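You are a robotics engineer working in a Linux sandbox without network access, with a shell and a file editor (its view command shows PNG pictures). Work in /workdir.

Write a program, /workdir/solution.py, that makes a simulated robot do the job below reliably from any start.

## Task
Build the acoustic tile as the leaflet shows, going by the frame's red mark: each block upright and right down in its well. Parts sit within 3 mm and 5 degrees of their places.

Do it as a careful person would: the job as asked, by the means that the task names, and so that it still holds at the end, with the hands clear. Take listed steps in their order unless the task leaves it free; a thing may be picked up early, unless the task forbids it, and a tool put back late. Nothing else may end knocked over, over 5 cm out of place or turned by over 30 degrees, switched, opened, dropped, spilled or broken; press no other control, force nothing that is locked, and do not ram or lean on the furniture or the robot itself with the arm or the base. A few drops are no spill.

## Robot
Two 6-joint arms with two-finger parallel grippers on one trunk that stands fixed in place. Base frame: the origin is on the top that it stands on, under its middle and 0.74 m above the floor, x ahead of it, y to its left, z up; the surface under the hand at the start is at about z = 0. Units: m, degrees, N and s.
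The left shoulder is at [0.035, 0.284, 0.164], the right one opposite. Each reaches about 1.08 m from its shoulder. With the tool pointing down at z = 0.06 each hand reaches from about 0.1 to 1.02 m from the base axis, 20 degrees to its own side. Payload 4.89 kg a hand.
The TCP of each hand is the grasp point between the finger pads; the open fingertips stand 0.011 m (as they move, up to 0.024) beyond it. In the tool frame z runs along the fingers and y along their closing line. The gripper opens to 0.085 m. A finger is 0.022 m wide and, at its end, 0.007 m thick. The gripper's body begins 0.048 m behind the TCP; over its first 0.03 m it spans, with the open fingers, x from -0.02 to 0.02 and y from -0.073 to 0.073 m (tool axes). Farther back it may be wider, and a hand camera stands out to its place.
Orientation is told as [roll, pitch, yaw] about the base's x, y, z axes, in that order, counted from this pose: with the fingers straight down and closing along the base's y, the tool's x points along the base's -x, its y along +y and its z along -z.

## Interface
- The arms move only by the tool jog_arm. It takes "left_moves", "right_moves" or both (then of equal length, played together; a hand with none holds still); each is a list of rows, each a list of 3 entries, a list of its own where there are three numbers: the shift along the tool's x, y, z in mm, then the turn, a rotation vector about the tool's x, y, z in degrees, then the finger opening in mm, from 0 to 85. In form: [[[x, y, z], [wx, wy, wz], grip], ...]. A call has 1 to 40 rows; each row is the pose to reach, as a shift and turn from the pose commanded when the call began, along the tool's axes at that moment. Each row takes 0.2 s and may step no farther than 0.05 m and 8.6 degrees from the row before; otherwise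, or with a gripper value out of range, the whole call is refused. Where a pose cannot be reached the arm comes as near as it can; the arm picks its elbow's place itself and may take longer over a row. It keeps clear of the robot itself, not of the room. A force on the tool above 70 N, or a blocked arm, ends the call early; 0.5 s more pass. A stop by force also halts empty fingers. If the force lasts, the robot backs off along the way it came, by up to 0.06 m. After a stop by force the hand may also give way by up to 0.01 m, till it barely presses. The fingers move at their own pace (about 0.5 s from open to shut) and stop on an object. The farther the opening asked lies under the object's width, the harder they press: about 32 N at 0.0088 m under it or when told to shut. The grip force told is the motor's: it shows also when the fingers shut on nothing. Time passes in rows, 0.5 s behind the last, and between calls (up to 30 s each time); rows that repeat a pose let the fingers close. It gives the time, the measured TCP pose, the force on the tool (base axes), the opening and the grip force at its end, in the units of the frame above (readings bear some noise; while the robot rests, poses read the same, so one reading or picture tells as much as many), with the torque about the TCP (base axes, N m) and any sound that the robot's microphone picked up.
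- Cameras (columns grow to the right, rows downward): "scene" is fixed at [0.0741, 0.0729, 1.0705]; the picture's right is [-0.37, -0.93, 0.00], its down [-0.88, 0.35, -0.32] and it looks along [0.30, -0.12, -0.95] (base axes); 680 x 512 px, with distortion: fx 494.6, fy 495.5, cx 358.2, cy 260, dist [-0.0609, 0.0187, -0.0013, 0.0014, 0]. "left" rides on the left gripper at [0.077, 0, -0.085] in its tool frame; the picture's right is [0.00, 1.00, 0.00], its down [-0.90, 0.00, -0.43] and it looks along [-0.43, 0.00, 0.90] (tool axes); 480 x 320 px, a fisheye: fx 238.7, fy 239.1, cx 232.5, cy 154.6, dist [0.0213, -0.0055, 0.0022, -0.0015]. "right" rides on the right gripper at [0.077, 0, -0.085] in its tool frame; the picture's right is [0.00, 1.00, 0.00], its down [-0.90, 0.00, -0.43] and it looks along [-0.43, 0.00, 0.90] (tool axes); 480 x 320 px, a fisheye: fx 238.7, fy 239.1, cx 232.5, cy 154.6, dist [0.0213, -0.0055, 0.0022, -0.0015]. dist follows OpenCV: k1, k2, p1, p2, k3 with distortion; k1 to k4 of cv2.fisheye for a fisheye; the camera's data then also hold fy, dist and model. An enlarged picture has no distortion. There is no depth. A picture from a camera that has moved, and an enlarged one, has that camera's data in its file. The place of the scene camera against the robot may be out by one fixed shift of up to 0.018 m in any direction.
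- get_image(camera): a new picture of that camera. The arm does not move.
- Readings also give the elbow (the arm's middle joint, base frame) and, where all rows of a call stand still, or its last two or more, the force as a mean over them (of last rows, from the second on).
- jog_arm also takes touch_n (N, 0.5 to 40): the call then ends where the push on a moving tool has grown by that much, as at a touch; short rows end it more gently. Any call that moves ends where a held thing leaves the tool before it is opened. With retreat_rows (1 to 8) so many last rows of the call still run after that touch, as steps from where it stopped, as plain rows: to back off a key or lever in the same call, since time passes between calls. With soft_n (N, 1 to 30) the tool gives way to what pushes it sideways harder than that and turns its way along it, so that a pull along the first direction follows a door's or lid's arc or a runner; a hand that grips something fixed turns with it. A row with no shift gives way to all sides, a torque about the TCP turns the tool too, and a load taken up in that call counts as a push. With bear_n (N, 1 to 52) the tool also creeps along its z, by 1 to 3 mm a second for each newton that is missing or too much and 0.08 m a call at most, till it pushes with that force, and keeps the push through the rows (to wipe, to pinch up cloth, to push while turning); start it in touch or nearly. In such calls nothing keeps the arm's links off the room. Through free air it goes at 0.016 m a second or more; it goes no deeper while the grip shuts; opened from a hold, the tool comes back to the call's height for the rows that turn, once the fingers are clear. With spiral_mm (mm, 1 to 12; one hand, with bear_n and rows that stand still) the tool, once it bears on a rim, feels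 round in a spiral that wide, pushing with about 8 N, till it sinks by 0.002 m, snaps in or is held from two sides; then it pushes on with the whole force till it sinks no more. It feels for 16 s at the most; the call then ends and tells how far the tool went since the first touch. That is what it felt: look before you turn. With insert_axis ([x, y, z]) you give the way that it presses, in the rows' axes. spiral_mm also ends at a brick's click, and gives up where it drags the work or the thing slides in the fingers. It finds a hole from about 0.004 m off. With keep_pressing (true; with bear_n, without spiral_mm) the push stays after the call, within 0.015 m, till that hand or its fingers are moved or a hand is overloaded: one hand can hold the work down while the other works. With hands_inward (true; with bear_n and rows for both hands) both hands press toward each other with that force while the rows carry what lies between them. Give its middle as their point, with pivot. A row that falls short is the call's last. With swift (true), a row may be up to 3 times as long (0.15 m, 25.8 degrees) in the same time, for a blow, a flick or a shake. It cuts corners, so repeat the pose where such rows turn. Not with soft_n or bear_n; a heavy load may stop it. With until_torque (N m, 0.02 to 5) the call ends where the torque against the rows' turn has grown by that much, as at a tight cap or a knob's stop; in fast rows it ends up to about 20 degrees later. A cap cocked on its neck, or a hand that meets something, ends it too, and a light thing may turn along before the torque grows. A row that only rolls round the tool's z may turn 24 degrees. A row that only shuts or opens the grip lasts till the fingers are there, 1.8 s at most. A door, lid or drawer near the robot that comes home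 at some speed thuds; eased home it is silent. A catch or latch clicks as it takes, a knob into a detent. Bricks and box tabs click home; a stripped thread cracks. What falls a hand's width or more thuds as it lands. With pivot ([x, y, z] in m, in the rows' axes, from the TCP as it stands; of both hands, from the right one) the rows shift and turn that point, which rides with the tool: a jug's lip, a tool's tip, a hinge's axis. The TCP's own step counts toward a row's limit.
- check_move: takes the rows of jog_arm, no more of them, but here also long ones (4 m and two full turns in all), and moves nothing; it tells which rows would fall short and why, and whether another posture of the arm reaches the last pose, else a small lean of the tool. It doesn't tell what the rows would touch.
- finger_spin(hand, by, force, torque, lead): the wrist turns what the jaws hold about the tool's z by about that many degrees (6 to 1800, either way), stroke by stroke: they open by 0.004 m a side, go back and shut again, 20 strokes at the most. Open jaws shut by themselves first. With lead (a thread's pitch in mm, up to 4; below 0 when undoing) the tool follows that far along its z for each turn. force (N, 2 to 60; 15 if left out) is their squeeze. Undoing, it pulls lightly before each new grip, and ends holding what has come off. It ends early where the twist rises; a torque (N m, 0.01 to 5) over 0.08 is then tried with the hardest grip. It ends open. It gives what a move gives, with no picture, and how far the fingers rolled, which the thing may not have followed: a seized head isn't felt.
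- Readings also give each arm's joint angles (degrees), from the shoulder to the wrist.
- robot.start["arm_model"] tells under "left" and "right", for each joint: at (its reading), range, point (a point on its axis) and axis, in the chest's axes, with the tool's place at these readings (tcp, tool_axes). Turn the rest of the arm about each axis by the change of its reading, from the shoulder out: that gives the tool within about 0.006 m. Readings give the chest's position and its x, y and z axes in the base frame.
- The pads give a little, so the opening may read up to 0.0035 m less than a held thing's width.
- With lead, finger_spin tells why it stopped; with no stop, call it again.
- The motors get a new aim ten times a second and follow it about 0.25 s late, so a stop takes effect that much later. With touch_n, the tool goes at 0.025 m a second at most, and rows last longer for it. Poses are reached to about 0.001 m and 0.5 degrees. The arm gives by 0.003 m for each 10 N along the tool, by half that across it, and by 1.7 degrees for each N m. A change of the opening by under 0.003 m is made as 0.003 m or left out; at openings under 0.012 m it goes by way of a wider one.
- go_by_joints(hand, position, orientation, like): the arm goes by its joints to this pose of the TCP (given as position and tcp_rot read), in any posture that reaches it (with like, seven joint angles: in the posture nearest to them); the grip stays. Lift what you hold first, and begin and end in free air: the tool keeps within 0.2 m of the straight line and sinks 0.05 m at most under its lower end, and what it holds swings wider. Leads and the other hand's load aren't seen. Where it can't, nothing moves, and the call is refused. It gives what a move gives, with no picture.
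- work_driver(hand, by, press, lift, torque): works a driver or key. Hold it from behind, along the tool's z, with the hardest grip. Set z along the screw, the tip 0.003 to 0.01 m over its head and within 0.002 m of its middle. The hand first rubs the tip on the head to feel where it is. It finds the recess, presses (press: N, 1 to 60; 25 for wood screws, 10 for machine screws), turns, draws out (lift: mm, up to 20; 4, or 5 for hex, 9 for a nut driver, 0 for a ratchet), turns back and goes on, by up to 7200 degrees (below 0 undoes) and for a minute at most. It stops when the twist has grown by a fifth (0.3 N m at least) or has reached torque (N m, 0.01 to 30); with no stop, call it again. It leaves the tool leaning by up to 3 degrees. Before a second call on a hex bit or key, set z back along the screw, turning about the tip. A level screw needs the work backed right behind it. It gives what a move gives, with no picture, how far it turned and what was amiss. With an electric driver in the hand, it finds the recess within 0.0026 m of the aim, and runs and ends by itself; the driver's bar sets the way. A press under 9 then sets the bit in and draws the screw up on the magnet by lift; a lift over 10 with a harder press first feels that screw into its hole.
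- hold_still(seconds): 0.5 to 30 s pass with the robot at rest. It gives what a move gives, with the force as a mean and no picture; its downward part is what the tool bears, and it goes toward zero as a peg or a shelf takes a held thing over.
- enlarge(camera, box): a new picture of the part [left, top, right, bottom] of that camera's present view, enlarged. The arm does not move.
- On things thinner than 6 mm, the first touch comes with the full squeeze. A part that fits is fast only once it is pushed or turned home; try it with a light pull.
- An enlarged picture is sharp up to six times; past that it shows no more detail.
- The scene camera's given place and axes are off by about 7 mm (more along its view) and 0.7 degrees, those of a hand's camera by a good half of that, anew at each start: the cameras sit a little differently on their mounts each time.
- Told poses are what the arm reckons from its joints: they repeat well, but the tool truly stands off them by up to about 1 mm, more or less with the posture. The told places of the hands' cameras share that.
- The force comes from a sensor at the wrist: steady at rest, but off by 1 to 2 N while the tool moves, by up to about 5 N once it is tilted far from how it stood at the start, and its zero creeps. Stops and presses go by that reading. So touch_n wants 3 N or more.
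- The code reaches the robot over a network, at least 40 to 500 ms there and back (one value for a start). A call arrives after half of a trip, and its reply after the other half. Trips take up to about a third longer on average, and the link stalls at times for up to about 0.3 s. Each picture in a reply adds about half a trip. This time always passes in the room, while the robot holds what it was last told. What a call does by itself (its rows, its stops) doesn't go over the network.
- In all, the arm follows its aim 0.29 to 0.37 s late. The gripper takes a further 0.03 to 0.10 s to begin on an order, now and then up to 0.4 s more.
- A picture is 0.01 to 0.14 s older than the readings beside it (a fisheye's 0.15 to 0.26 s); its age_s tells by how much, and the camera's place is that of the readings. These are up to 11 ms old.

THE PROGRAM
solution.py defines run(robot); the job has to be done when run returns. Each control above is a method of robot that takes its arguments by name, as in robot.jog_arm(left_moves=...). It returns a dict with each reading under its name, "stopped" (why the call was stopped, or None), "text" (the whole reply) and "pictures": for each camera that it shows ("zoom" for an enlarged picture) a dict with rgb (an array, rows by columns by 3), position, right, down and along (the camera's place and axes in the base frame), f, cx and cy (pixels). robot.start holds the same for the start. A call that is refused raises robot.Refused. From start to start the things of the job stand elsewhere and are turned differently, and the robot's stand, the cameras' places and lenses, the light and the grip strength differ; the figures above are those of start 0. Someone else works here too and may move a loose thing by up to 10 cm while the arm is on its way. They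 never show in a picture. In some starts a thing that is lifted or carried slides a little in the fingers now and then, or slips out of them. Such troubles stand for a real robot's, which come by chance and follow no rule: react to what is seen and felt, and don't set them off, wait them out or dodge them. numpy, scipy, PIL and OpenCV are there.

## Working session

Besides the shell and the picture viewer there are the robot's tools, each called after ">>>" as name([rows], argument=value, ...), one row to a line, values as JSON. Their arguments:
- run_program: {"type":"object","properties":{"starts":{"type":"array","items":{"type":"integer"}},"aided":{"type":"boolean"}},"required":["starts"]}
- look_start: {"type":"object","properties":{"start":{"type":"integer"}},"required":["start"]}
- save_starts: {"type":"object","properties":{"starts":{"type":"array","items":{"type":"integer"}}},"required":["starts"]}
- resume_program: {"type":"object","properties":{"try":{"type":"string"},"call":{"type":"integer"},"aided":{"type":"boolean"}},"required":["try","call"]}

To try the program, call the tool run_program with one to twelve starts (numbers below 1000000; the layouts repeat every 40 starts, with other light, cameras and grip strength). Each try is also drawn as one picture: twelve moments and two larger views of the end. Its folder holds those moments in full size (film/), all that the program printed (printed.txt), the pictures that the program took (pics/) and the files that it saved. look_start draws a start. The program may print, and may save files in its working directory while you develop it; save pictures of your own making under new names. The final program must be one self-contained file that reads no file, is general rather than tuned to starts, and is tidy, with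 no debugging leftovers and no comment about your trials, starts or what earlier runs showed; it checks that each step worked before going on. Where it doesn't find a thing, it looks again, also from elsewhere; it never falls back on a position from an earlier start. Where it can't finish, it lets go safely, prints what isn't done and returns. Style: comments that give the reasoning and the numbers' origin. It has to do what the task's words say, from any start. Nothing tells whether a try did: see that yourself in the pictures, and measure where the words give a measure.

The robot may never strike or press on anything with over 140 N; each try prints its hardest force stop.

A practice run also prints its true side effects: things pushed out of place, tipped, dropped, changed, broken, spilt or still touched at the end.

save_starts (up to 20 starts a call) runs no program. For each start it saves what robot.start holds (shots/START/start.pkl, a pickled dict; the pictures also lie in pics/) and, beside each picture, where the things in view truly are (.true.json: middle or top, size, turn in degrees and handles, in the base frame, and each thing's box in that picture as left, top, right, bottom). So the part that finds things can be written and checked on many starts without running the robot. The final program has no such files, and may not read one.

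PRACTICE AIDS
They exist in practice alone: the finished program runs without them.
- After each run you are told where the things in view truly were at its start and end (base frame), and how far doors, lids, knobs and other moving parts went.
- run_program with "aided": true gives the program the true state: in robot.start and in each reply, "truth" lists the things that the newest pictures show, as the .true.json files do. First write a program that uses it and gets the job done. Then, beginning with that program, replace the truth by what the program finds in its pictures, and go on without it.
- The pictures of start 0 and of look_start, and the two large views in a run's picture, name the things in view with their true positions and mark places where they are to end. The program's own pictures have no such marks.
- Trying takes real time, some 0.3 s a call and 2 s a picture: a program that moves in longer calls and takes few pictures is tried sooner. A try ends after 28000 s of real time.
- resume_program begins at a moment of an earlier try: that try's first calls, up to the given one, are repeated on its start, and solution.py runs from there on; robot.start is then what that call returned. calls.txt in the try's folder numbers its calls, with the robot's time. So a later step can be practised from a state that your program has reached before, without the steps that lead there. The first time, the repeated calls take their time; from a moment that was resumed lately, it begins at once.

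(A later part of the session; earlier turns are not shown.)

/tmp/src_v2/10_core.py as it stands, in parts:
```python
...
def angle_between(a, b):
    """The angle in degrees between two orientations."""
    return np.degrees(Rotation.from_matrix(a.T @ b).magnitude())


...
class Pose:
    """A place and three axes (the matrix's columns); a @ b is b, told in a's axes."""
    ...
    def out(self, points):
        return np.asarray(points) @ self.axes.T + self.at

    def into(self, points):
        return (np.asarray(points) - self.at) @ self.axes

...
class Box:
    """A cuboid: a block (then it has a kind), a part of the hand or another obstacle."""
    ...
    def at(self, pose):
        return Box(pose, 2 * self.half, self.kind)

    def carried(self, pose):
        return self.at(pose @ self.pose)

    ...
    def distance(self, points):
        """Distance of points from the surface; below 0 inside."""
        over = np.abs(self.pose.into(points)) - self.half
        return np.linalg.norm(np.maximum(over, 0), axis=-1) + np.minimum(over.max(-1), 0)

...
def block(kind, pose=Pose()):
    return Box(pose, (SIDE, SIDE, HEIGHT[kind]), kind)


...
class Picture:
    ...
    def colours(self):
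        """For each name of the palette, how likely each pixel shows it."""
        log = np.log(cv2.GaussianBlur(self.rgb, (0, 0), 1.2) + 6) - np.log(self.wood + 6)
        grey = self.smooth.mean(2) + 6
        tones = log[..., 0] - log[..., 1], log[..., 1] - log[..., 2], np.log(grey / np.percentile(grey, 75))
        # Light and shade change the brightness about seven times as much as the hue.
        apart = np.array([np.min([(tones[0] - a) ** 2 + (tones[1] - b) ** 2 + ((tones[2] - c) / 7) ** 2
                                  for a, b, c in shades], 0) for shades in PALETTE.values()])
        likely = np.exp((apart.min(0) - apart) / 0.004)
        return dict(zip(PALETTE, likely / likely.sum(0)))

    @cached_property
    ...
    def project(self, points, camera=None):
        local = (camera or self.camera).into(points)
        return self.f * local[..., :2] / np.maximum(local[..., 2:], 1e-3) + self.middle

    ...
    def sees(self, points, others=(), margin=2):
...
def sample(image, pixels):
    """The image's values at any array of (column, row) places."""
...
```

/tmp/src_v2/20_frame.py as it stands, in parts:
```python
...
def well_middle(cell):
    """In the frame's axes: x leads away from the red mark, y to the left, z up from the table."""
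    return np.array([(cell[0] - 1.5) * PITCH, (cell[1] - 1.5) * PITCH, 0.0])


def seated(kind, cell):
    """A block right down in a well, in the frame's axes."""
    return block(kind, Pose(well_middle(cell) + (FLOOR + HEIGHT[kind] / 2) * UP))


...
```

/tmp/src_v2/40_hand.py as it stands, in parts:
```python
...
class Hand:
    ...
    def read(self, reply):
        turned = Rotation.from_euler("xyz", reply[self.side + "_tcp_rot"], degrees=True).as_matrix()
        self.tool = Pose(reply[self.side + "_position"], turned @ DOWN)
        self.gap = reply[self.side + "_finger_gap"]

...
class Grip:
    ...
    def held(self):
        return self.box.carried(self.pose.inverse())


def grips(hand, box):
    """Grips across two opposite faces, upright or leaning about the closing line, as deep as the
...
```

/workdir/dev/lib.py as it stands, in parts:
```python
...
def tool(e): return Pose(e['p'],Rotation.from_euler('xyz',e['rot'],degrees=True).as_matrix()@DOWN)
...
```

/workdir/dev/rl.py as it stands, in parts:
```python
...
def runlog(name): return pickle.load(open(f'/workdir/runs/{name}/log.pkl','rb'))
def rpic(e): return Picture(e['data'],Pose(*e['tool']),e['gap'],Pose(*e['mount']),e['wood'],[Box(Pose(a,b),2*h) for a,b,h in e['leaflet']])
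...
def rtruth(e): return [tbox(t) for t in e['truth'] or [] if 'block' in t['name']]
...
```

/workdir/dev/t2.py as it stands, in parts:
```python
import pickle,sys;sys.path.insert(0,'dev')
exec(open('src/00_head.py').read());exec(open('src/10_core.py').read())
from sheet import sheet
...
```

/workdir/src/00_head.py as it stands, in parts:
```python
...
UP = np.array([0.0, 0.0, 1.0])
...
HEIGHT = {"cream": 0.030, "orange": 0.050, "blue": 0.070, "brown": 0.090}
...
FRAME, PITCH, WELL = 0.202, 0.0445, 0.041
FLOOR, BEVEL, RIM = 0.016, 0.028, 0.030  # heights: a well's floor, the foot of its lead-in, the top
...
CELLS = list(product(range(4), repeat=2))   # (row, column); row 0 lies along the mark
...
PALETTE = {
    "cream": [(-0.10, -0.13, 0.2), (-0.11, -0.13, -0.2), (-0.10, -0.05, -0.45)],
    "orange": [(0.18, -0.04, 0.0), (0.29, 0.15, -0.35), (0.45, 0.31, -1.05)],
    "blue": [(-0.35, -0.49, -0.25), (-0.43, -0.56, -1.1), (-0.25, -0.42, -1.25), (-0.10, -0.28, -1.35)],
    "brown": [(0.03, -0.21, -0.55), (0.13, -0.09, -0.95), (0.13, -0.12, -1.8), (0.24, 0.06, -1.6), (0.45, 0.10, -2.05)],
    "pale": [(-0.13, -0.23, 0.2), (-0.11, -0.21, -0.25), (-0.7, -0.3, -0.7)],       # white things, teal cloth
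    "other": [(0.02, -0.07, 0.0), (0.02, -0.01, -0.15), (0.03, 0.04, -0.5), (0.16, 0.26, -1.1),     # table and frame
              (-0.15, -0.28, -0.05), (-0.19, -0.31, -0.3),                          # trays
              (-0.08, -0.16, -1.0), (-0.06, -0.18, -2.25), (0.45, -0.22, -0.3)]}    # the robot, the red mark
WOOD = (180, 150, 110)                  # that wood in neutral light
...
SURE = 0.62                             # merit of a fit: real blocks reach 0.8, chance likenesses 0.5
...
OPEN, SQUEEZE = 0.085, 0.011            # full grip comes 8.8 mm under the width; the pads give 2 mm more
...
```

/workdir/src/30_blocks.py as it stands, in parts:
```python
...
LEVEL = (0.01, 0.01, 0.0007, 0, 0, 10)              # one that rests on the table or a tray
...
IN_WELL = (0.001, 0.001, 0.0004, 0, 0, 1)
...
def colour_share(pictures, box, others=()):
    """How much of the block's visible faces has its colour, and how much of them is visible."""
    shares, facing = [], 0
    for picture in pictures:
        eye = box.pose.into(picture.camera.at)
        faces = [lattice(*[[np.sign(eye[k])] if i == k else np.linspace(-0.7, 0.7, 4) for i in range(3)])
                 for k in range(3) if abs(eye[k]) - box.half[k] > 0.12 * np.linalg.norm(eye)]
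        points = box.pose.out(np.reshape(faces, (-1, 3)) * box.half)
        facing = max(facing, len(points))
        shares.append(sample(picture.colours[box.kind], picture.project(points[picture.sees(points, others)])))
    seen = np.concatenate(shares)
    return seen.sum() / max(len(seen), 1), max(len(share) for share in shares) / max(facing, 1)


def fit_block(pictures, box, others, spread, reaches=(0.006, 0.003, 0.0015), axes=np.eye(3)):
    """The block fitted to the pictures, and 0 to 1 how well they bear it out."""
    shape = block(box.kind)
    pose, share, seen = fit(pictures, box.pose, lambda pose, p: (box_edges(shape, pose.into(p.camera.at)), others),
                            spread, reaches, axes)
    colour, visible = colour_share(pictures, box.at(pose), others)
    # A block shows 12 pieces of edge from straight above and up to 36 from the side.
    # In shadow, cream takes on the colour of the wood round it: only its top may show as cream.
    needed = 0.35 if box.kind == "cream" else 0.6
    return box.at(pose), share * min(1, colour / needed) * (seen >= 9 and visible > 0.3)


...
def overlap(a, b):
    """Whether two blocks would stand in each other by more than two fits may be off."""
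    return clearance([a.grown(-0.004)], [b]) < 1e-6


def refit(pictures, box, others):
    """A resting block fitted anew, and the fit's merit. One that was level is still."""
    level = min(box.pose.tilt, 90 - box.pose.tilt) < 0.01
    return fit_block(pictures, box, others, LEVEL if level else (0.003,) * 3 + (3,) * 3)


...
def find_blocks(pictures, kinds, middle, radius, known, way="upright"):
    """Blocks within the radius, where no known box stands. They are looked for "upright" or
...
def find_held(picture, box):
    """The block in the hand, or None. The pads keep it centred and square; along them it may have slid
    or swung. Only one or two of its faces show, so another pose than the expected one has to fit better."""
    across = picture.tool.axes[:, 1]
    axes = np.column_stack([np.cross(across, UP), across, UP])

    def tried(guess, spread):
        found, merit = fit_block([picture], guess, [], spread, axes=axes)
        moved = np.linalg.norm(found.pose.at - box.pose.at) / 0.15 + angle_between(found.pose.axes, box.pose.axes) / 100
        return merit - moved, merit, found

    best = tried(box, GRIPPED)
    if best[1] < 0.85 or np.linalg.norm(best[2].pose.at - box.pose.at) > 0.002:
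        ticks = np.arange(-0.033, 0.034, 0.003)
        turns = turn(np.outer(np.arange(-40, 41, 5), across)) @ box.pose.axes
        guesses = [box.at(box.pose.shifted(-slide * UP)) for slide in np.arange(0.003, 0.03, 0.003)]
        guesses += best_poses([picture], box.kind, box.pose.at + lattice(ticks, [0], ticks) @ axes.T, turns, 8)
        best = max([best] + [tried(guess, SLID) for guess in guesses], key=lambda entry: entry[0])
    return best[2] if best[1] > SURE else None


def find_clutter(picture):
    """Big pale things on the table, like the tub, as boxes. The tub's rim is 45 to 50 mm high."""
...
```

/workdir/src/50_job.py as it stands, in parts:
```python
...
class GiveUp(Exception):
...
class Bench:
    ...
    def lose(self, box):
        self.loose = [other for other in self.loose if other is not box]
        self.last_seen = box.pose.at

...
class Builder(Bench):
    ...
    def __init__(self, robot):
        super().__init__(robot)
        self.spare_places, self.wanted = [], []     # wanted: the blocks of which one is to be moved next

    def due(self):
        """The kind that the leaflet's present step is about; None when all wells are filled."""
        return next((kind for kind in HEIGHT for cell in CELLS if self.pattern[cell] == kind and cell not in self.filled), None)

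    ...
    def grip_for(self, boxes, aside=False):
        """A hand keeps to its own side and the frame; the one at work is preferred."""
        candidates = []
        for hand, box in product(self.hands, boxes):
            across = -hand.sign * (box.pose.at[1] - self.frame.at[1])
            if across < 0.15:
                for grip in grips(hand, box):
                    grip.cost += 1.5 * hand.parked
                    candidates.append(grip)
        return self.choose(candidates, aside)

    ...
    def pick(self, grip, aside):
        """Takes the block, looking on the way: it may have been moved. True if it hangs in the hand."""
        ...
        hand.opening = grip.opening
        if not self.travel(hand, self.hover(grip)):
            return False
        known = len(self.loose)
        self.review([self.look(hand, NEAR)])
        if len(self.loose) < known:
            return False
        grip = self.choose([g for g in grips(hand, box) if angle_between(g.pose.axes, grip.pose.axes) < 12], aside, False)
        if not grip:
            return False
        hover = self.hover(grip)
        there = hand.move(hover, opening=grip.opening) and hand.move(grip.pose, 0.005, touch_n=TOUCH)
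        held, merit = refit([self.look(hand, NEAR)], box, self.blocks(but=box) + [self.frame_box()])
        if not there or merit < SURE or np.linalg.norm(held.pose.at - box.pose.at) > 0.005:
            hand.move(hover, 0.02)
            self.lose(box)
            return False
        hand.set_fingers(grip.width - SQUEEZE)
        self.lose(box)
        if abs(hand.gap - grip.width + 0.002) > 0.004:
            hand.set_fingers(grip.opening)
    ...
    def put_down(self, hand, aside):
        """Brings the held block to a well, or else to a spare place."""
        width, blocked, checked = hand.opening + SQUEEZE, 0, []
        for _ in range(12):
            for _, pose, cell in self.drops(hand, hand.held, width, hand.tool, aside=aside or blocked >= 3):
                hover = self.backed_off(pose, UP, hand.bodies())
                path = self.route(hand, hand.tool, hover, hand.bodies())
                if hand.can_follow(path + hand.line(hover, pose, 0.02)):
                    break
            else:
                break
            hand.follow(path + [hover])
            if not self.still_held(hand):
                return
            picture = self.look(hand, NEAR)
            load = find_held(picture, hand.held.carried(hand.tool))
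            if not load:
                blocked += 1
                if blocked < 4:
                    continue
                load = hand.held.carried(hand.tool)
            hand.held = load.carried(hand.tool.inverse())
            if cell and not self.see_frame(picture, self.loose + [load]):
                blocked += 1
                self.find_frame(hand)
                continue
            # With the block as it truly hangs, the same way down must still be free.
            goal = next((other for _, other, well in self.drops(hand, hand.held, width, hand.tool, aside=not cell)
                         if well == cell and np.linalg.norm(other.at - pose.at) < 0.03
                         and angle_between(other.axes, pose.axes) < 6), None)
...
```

```bash
cd /workdir && cp -r src /tmp/src_v3 && python3 - <<'E'
import re
def sub(fn,a,b):
    s=open(fn).read(); assert s.count(a)==1,(fn,a,s.count(a)); open(fn,'w').write(s.replace(a,b))
sub('src/00_head.py','''    "other": [(0.02, -0.07, 0.0), (0.02, -0.01, -0.15), (0.03, 0.04, -0.5), (0.16, 0.26, -1.1),     # table and frame
              (-0.15, -0.28, -0.05), (-0.19, -0.31, -0.3),                          # trays
              (-0.08, -0.16, -1.0), (-0.06, -0.18, -2.25), (0.45, -0.22, -0.3)]}    # the robot, the red mark''',
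'''    "wood": [(0.02, -0.07, 0.0), (0.02, -0.01, -0.15), (0.03, 0.04, -0.5), (0.16, 0.26, -1.1)],     # table and frame
    "other": [(-0.15, -0.28, -0.05), (-0.19, -0.31, -0.3), (0.45, -0.22, -0.3),     # trays, the red mark
              (-0.08, -0.16, -1.0), (-0.06, -0.18, -2.25), (-0.38, -0.38, 0.0)]}    # the robot and its blue rings''')
sub('src/10_core.py','''        return dict(zip(PALETTE, likely / likely.sum(0)))
''','''        maps = dict(zip(PALETTE, likely / likely.sum(0)))
        maps["cream"] += maps["pale"] / 2           # in strong light it looks white
        return maps
''')
sub('src/30_blocks.py','''        shares.append(sample(picture.colours[box.kind], picture.project(points[picture.sees(points, others)])))
''','''        pixels = picture.project(points[picture.sees(points, others)])
        # In the hand's shadow, cream has the colour of the wood round it.
        shaded = box.kind == "cream" and np.linalg.norm(box.pose.at - picture.tool.at) < 0.15
        shares.append(sample(picture.colours[box.kind], pixels) + shaded * sample(picture.colours["wood"], pixels))
''')
sub('src/30_blocks.py','''    # In shadow, cream takes on the colour of the wood round it: only its top may show as cream.
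''','''    # Of a cream block, only the top may show as cream.
''')
E
cat > dev/t22.py <<'E'
# margins of every visual check on logged runs
exec(open('/workdir/dev/rl.py').read())
import os,re,collections
R=collections.defaultdict(list)
for d in sorted(sum([glob.glob(f'/workdir/runs/{a}*') for a in sys.argv[1:]],[])):
    name=os.path.basename(d);L=runlog(name);cnt=collections.Counter()
    for i,e in enumerate(L):
        if not e['frame'] or not e['truth']: continue
        F=Pose(*e['frame']);fb=Box(F@Pose(RIM/2*UP),(FRAME,FRAME,RIM));tr=[t for t in e['truth'] if 'block' in t['name']]
        T=rtruth(e);tool_=Pose(*e['tool'])
        if e['n'] in (21,34) and i<10:
            p=rpic(e);cl=[b for b in find_clutter(p) if b.distance(F.at)>FRAME/2 and b.half[:2].min()>0.04]
            G=find_blocks([p],HEIGHT,p.tool.at,0.25,[Box(F@Pose(FLOOR/2*UP),(FRAME,FRAME,FLOOR))]+cl)
            for g in G:
                dd=min(np.linalg.norm(t.pose.at-g.pose.at) for t in T if t.kind==g.kind)
                if dd>0.006: print('FALSE',name,e['n'],g.kind,g.pose.at.round(3))
                else: R['survey',g.kind].append((fit_block([p],g,[o for o in G if o is not g],LEVEL,(0.0015,))[1],name,e['n']))
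            for t in T:
                if abs(t.pose.at[1]-p.tool.at[1])<0.2 and not any(np.linalg.norm(t.pose.at-g.pose.at)<0.006 for g in G): print('MISS',name,e['n'],t.kind,t.pose.at.round(3))
            continue
        if i<10 or not T: continue
        k=int(np.argmin([np.linalg.norm(t.pose.at-tool_.at) for t in T]));t=T[k];dist=np.linalg.norm(t.pose.at-tool_.at)
        others=[o for o in T if o is not t]+[fb]
        if tr[k]['tilt']>3 and not e['held']: continue
        if e['held']:
            key='held';exp=block(e['held'][0],tool_@Pose(*e['held'][1:]))
        elif dist<0.05 and e['gap']>0.047 and np.abs(F.into(t.pose.at)[:2]).max()>0.1: key='grip'
        elif np.abs(F.into(t.pose.at)[:2]).max()<0.09 and tool_.at[2]<0.19 and L[i-1]['held']: key='letgo'
        elif abs(e['gap']-0.085)>0.01 and dist<0.16: key='hover'
        else: continue
        cnt[key,t.kind]+=1
        if cnt[key,t.kind]>(6 if t.kind=='cream' else 2): continue
        p=rpic(e)
        if key=='held':
            g=find_held(p,exp);m=fit_block([p],g,[],(1e-4,1e-4,0,0,0,0),(0.0015,))[1] if g else 0
        elif key=='letgo':
            t=min([o for o in T if o.kind==L[i-1]['held'][0]],key=lambda o:np.linalg.norm(o.pose.at-tool_.at));others=[o for o in T if o is not t]+[fb]
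            cell=min(CELLS,key=lambda c:np.linalg.norm(F.out(well_middle(c))[:2]-t.pose.at[:2]))
            m=fit_block([p],seated(t.kind,cell).carried(F),others,IN_WELL,(0.003,0.0015))[1]
            if t.kind=='cream':
                for c in CELLS:
                    s2=seated('cream',c).carried(F)
                    if not any(overlap(s2,o) for o in T) and max(abs(c[0]-cell[0]),abs(c[1]-cell[1]))==1:
                        f2,m2=fit_block([p],s2,T+[fb],IN_WELL,(0.003,0.0015));R['empty','cream'].append((-m2*(np.linalg.norm(f2.pose.at-s2.pose.at)<0.002),name,e['n']))
        else:
            if key=='hover' and colour_share([p],t,others)[1]<0.45: continue
            m=refit([p],t,others)[1]
        R[key,t.kind].append((m,name,e['n']))
for key in sorted(R):
    v=sorted(R[key]);print(key,len(v),'median %.2f'%v[len(v)//2][0],[(round(float(a),2),b[4:],c) for a,b,c in v[:4]])
E
(python3 dev/t22.py 012 > /tmp/o1 2>&1 & python3 dev/t22.py 013 > /tmp/o2 2>&1; wait); cat /tmp/o1 /tmp/o2
```

```text
('empty', 'cream') 152 median -0.20 [(-1.0, 'start0', 71), (-1.0, 'start0', 89), (-1.0, 'start11', 70), (-1.0, 'start11', 89)]
('grip', 'blue') 16 median 1.00 [(0.96, 'start9', 203), (1.0, 'start0', 213), (1.0, 'start0', 230), (1.0, 'start11', 288)]
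('grip', 'brown') 16 median 1.00 [(0.96, 'start0', 285), (0.96, 'start0', 304), (0.96, 'start6', 260), (0.96, 'start8', 325)]
('grip', 'cream') 33 median 1.00 [(0.95, 'start2', 98), (0.95, 'start3', 75), (0.95, 'start3', 111), (0.95, 'start5', 95)]
('grip', 'orange') 16 median 1.00 [(0.96, 'start8', 124), (1.0, 'start0', 132), (1.0, 'start0', 151), (1.0, 'start11', 114)]
('held', 'blue') 16 median 1.00 [(0.96, 'start5', 252), (0.96, 'start6', 190), (1.0, 'start0', 218), (1.0, 'start0', 235)]
('held', 'brown') 16 median 1.00 [(0.93, 'start11', 367), (0.96, 'start0', 290), (0.96, 'start8', 313), (1.0, 'start0', 309)]
('held', 'cream') 39 median 1.00 [(0.68, 'start5', 120), (0.84, 'start8', 45), (0.89, 'start0', 45), (0.89, 'start11', 81)]
('held', 'orange') 16 median 1.00 [(0.91, 'start8', 165), (0.91, 'start9', 128), (0.96, 'start0', 156), (0.96, 'start11', 119)]
('hover', 'blue') 16 median 1.00 [(0.92, 'start3', 238), (1.0, 'start0', 93), (1.0, 'start0', 210), (1.0, 'start11', 93)]
('hover', 'brown') 16 median 1.00 [(0.96, 'start5', 305), (0.96, 'start8', 305), (1.0, 'start0', 282), (1.0, 'start0', 301)]
('hover', 'cream') 26 median 0.94 [(0.72, 'start11', 37), (0.78, 'start5', 37), (0.81, 'start0', 74), (0.81, 'start3', 89)]
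('hover', 'orange') 16 median 1.00 [(0.89, 'start11', 128), (0.89, 'start3', 145), (1.0, 'start0', 129), (1.0, 'start0', 148)]
('letgo', 'blue') 16 median 1.00 [(0.9, 'start3', 252), (0.95, 'start11', 301), (0.95, 'start2', 212), (0.95, 'start6', 198)]
('letgo', 'brown') 16 median 0.95 [(0.83, 'start11', 394), (0.89, 'start9', 303), (0.91, 'start0', 298), (0.91, 'start3', 323)]
('letgo', 'cream') 32 median 1.00 [(0.93, 'start0', 71), (0.93, 'start5', 53), (0.93, 'start5', 88), (0.93, 'start8', 61)]
('letgo', 'orange') 16 median 0.94 [(0.83, 'start5', 168), (0.89, 'start0', 164), (0.89, 'start2', 148), (0.89, 'start3', 159)]
('survey', 'blue') 28 median 1.00 [(0.91, 'start0', 34), (0.91, 'start8', 34), (0.93, 'start8', 34), (0.94, 'start11', 34)]
('survey', 'brown') 28 median 0.92 [(0.81, 'start5', 21), (0.81, 'start8', 34), (0.86, 'start3', 21), (0.86, 'start5', 21)]
('survey', 'cream') 28 median 1.00 [(0.8, 'start0', 34), (0.8, 'start11', 34), (0.8, 'start6', 34), (0.8, 'start8', 34)]
('survey', 'orange') 28 median 1.00 [(0.8, 'start3', 34), (0.81, 'start11', 34), (0.87, 'start2', 21), (0.88, 'start8', 34)]
('empty', 'cream') 192 median -0.18 [(-1.0, 'start10', 100), (-1.0, 'start10', 120), (-1.0, 'start12', 70), (-1.0, 'start12', 89)]
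('grip', 'blue') 18 median 1.00 [(0.96, 'start13', 184), (1.0, 'start10', 199), (1.0, 'start10', 217), (1.0, 'start12', 188)]
('grip', 'brown') 18 median 1.00 [(1.0, 'start10', 274), (1.0, 'start10', 293), (1.0, 'start12', 261), (1.0, 'start12', 278)]
('grip', 'cream') 57 median 1.00 [(0.84, 'start25', 78), (0.89, 'start34', 104), (0.95, 'start10', 107), (0.95, 'start13', 40)]
('grip', 'orange') 18 median 1.00 [(1.0, 'start10', 126), (1.0, 'start10', 143), (1.0, 'start12', 113), (1.0, 'start12', 132)]
('held', 'blue') 18 median 1.00 [(0.96, 'start12', 212), (0.96, 'start16', 210), (1.0, 'start10', 204), (1.0, 'start10', 222)]
('held', 'brown') 18 median 1.00 [(0.96, 'start12', 283), (0.96, 'start16', 285), (0.96, 'start25', 284), (1.0, 'start10', 279)]
('held', 'cream') 52 median 0.95 [(0.89, 'start12', 45), (0.89, 'start17', 45), (0.89, 'start17', 162), (0.89, 'start17', 165)]
('held', 'orange') 18 median 1.00 [(0.96, 'start10', 131), (0.96, 'start12', 118), (0.96, 'start12', 137), (0.96, 'start13', 118)]
('hover', 'blue') 18 median 1.00 [(1.0, 'start10', 104), (1.0, 'start10', 196), (1.0, 'start12', 93), (1.0, 'start12', 185)]
('hover', 'brown') 18 median 1.00 [(1.0, 'start10', 271), (1.0, 'start10', 290), (1.0, 'start12', 258), (1.0, 'start12', 275)]
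('hover', 'cream') 47 median 1.00 [(0.75, 'start10', 37), (0.81, 'start4', 37), (0.84, 'start10', 76), (0.84, 'start10', 86)]
('hover', 'orange') 19 median 1.00 [(1.0, 'start10', 123), (1.0, 'start10', 140), (1.0, 'start12', 110), (1.0, 'start12', 129)]
('letgo', 'blue') 18 median 0.95 [(0.85, 'start13', 197), (0.85, 'start16', 199), (0.9, 'start10', 211), (0.9, 'start25', 220)]
('letgo', 'brown') 18 median 0.94 [(0.86, 'start25', 273), (0.9, 'start10', 306), (0.9, 'start14', 301), (0.91, 'start10', 287)]
('letgo', 'cream') 41 median 1.00 [(0.93, 'start10', 73), (0.93, 'start13', 69), (0.93, 'start13', 89), (0.93, 'start14', 60)]
('letgo', 'orange') 18 median 0.94 [(0.83, 'start12', 126), (0.89, 'start10', 137), (0.89, 'start13', 126), (0.89, 'start13', 143)]
('survey', 'blue') 44 median 1.00 [(0.87, 'start25', 21), (0.91, 'start13', 34), (0.93, 'start25', 34), (0.94, 'start10', 34)]
('survey', 'brown') 44 median 0.94 [(0.83, 'start12', 21), (0.83, 'start7', 21), (0.86, 'start17', 21), (0.89, 'start10', 21)]
('survey', 'cream') 44 median 1.00 [(0.67, 'start34', 34), (0.8, 'start13', 34), (0.8, 'start25', 21), (0.8, 'start4', 34)]
('survey', 'orange') 44 median 0.95 [(0.69, 'start34', 21), (0.83, 'start34', 34), (0.85, 'start10', 21), (0.86, 'start7', 34)]
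```

```bash
cd /workdir && python3 - <<'E'
def sub(fn,a,b):
    s=open(fn).read(); assert s.count(a)==1,(fn,a,s.count(a)); open(fn,'w').write(s.replace(a,b))
sub('src/30_blocks.py','''    """The block in the hand, or None. The pads keep it centred and square; along them it may have slid
    or swung. Only one or two of its faces show, so another pose than the expected one has to fit better."""''',
'''    """The block as it hangs in the hand. The pads keep it centred and square; along them it may have slid
    or swung. Only one or two of its faces show, so another pose than that at the grip has to fit better."""''')
sub('src/30_blocks.py','''    return best[2] if best[1] > SURE else None
''','''    return best[2] if best[1] > SURE else box
''')
sub('src/50_job.py','''            if not load:
                blocked += 1
                if blocked < 4:
                    continue
                load = hand.held.carried(hand.tool)
''','')
sub('src/50_job.py','''        width, blocked, checked = hand.opening + SQUEEZE, 0, []
''','''        width, blocked = hand.opening + SQUEEZE, 0
''')
sub('src/50_job.py','''        self.spare_places, self.wanted = [], []     # wanted: the blocks of which one is to be moved next
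''','''        self.spare_places, self.wanted = [], []     # wanted: the blocks of which one is to be moved next
        self.tried, self.stuck = [], 0              # the grips made so far, and how often none was found
''')
sub('src/50_job.py','''        """A hand keeps to its own side and the frame; the one at work is preferred."""
        candidates = []
        for hand, box in product(self.hands, boxes):
            across = -hand.sign * (box.pose.at[1] - self.frame.at[1])
            if across < 0.15:
                for grip in grips(hand, box):
                    grip.cost += 1.5 * hand.parked
                    candidates.append(grip)
''','''        """A hand keeps to its own side and the frame. The one at work is preferred, and so is another
        grip than one that has been tried on the same spot."""
        candidates = []
        for hand, box in product(self.hands, boxes):
            if hand.sign * (box.pose.at[1] - self.frame.at[1]) > -0.15:
                tried = [other.pose for other in self.tried if other.hand is hand and overlap(other.box, box)]
                for grip in grips(hand, box):
                    grip.cost += 1.5 * hand.parked + 2 * sum(angle_between(pose.axes, grip.pose.axes) < 5 for pose in tried)
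                    candidates.append(grip)
''')
sub('src/50_job.py','''        if not grip:
            raise GiveUp(f"no {self.due()} block was found that a hand can take")
        if self.pick(grip, aside):
            self.put_down(grip.hand, aside)
''','''        if grip:
            self.tried.append(grip)
            if self.pick(grip, aside):
                self.put_down(grip.hand, aside)
        elif self.stuck < 3:
            # What seems out of reach may have been seen wrongly, so it is looked for anew.
            self.stuck += 1
            for box in self.wanted:
                self.lose(box)
        else:
            raise GiveUp(f"no {self.due()} block was found that a hand can take")
''')
E
dev/make.sh debug drops
```

```text
1457 solution.py
```

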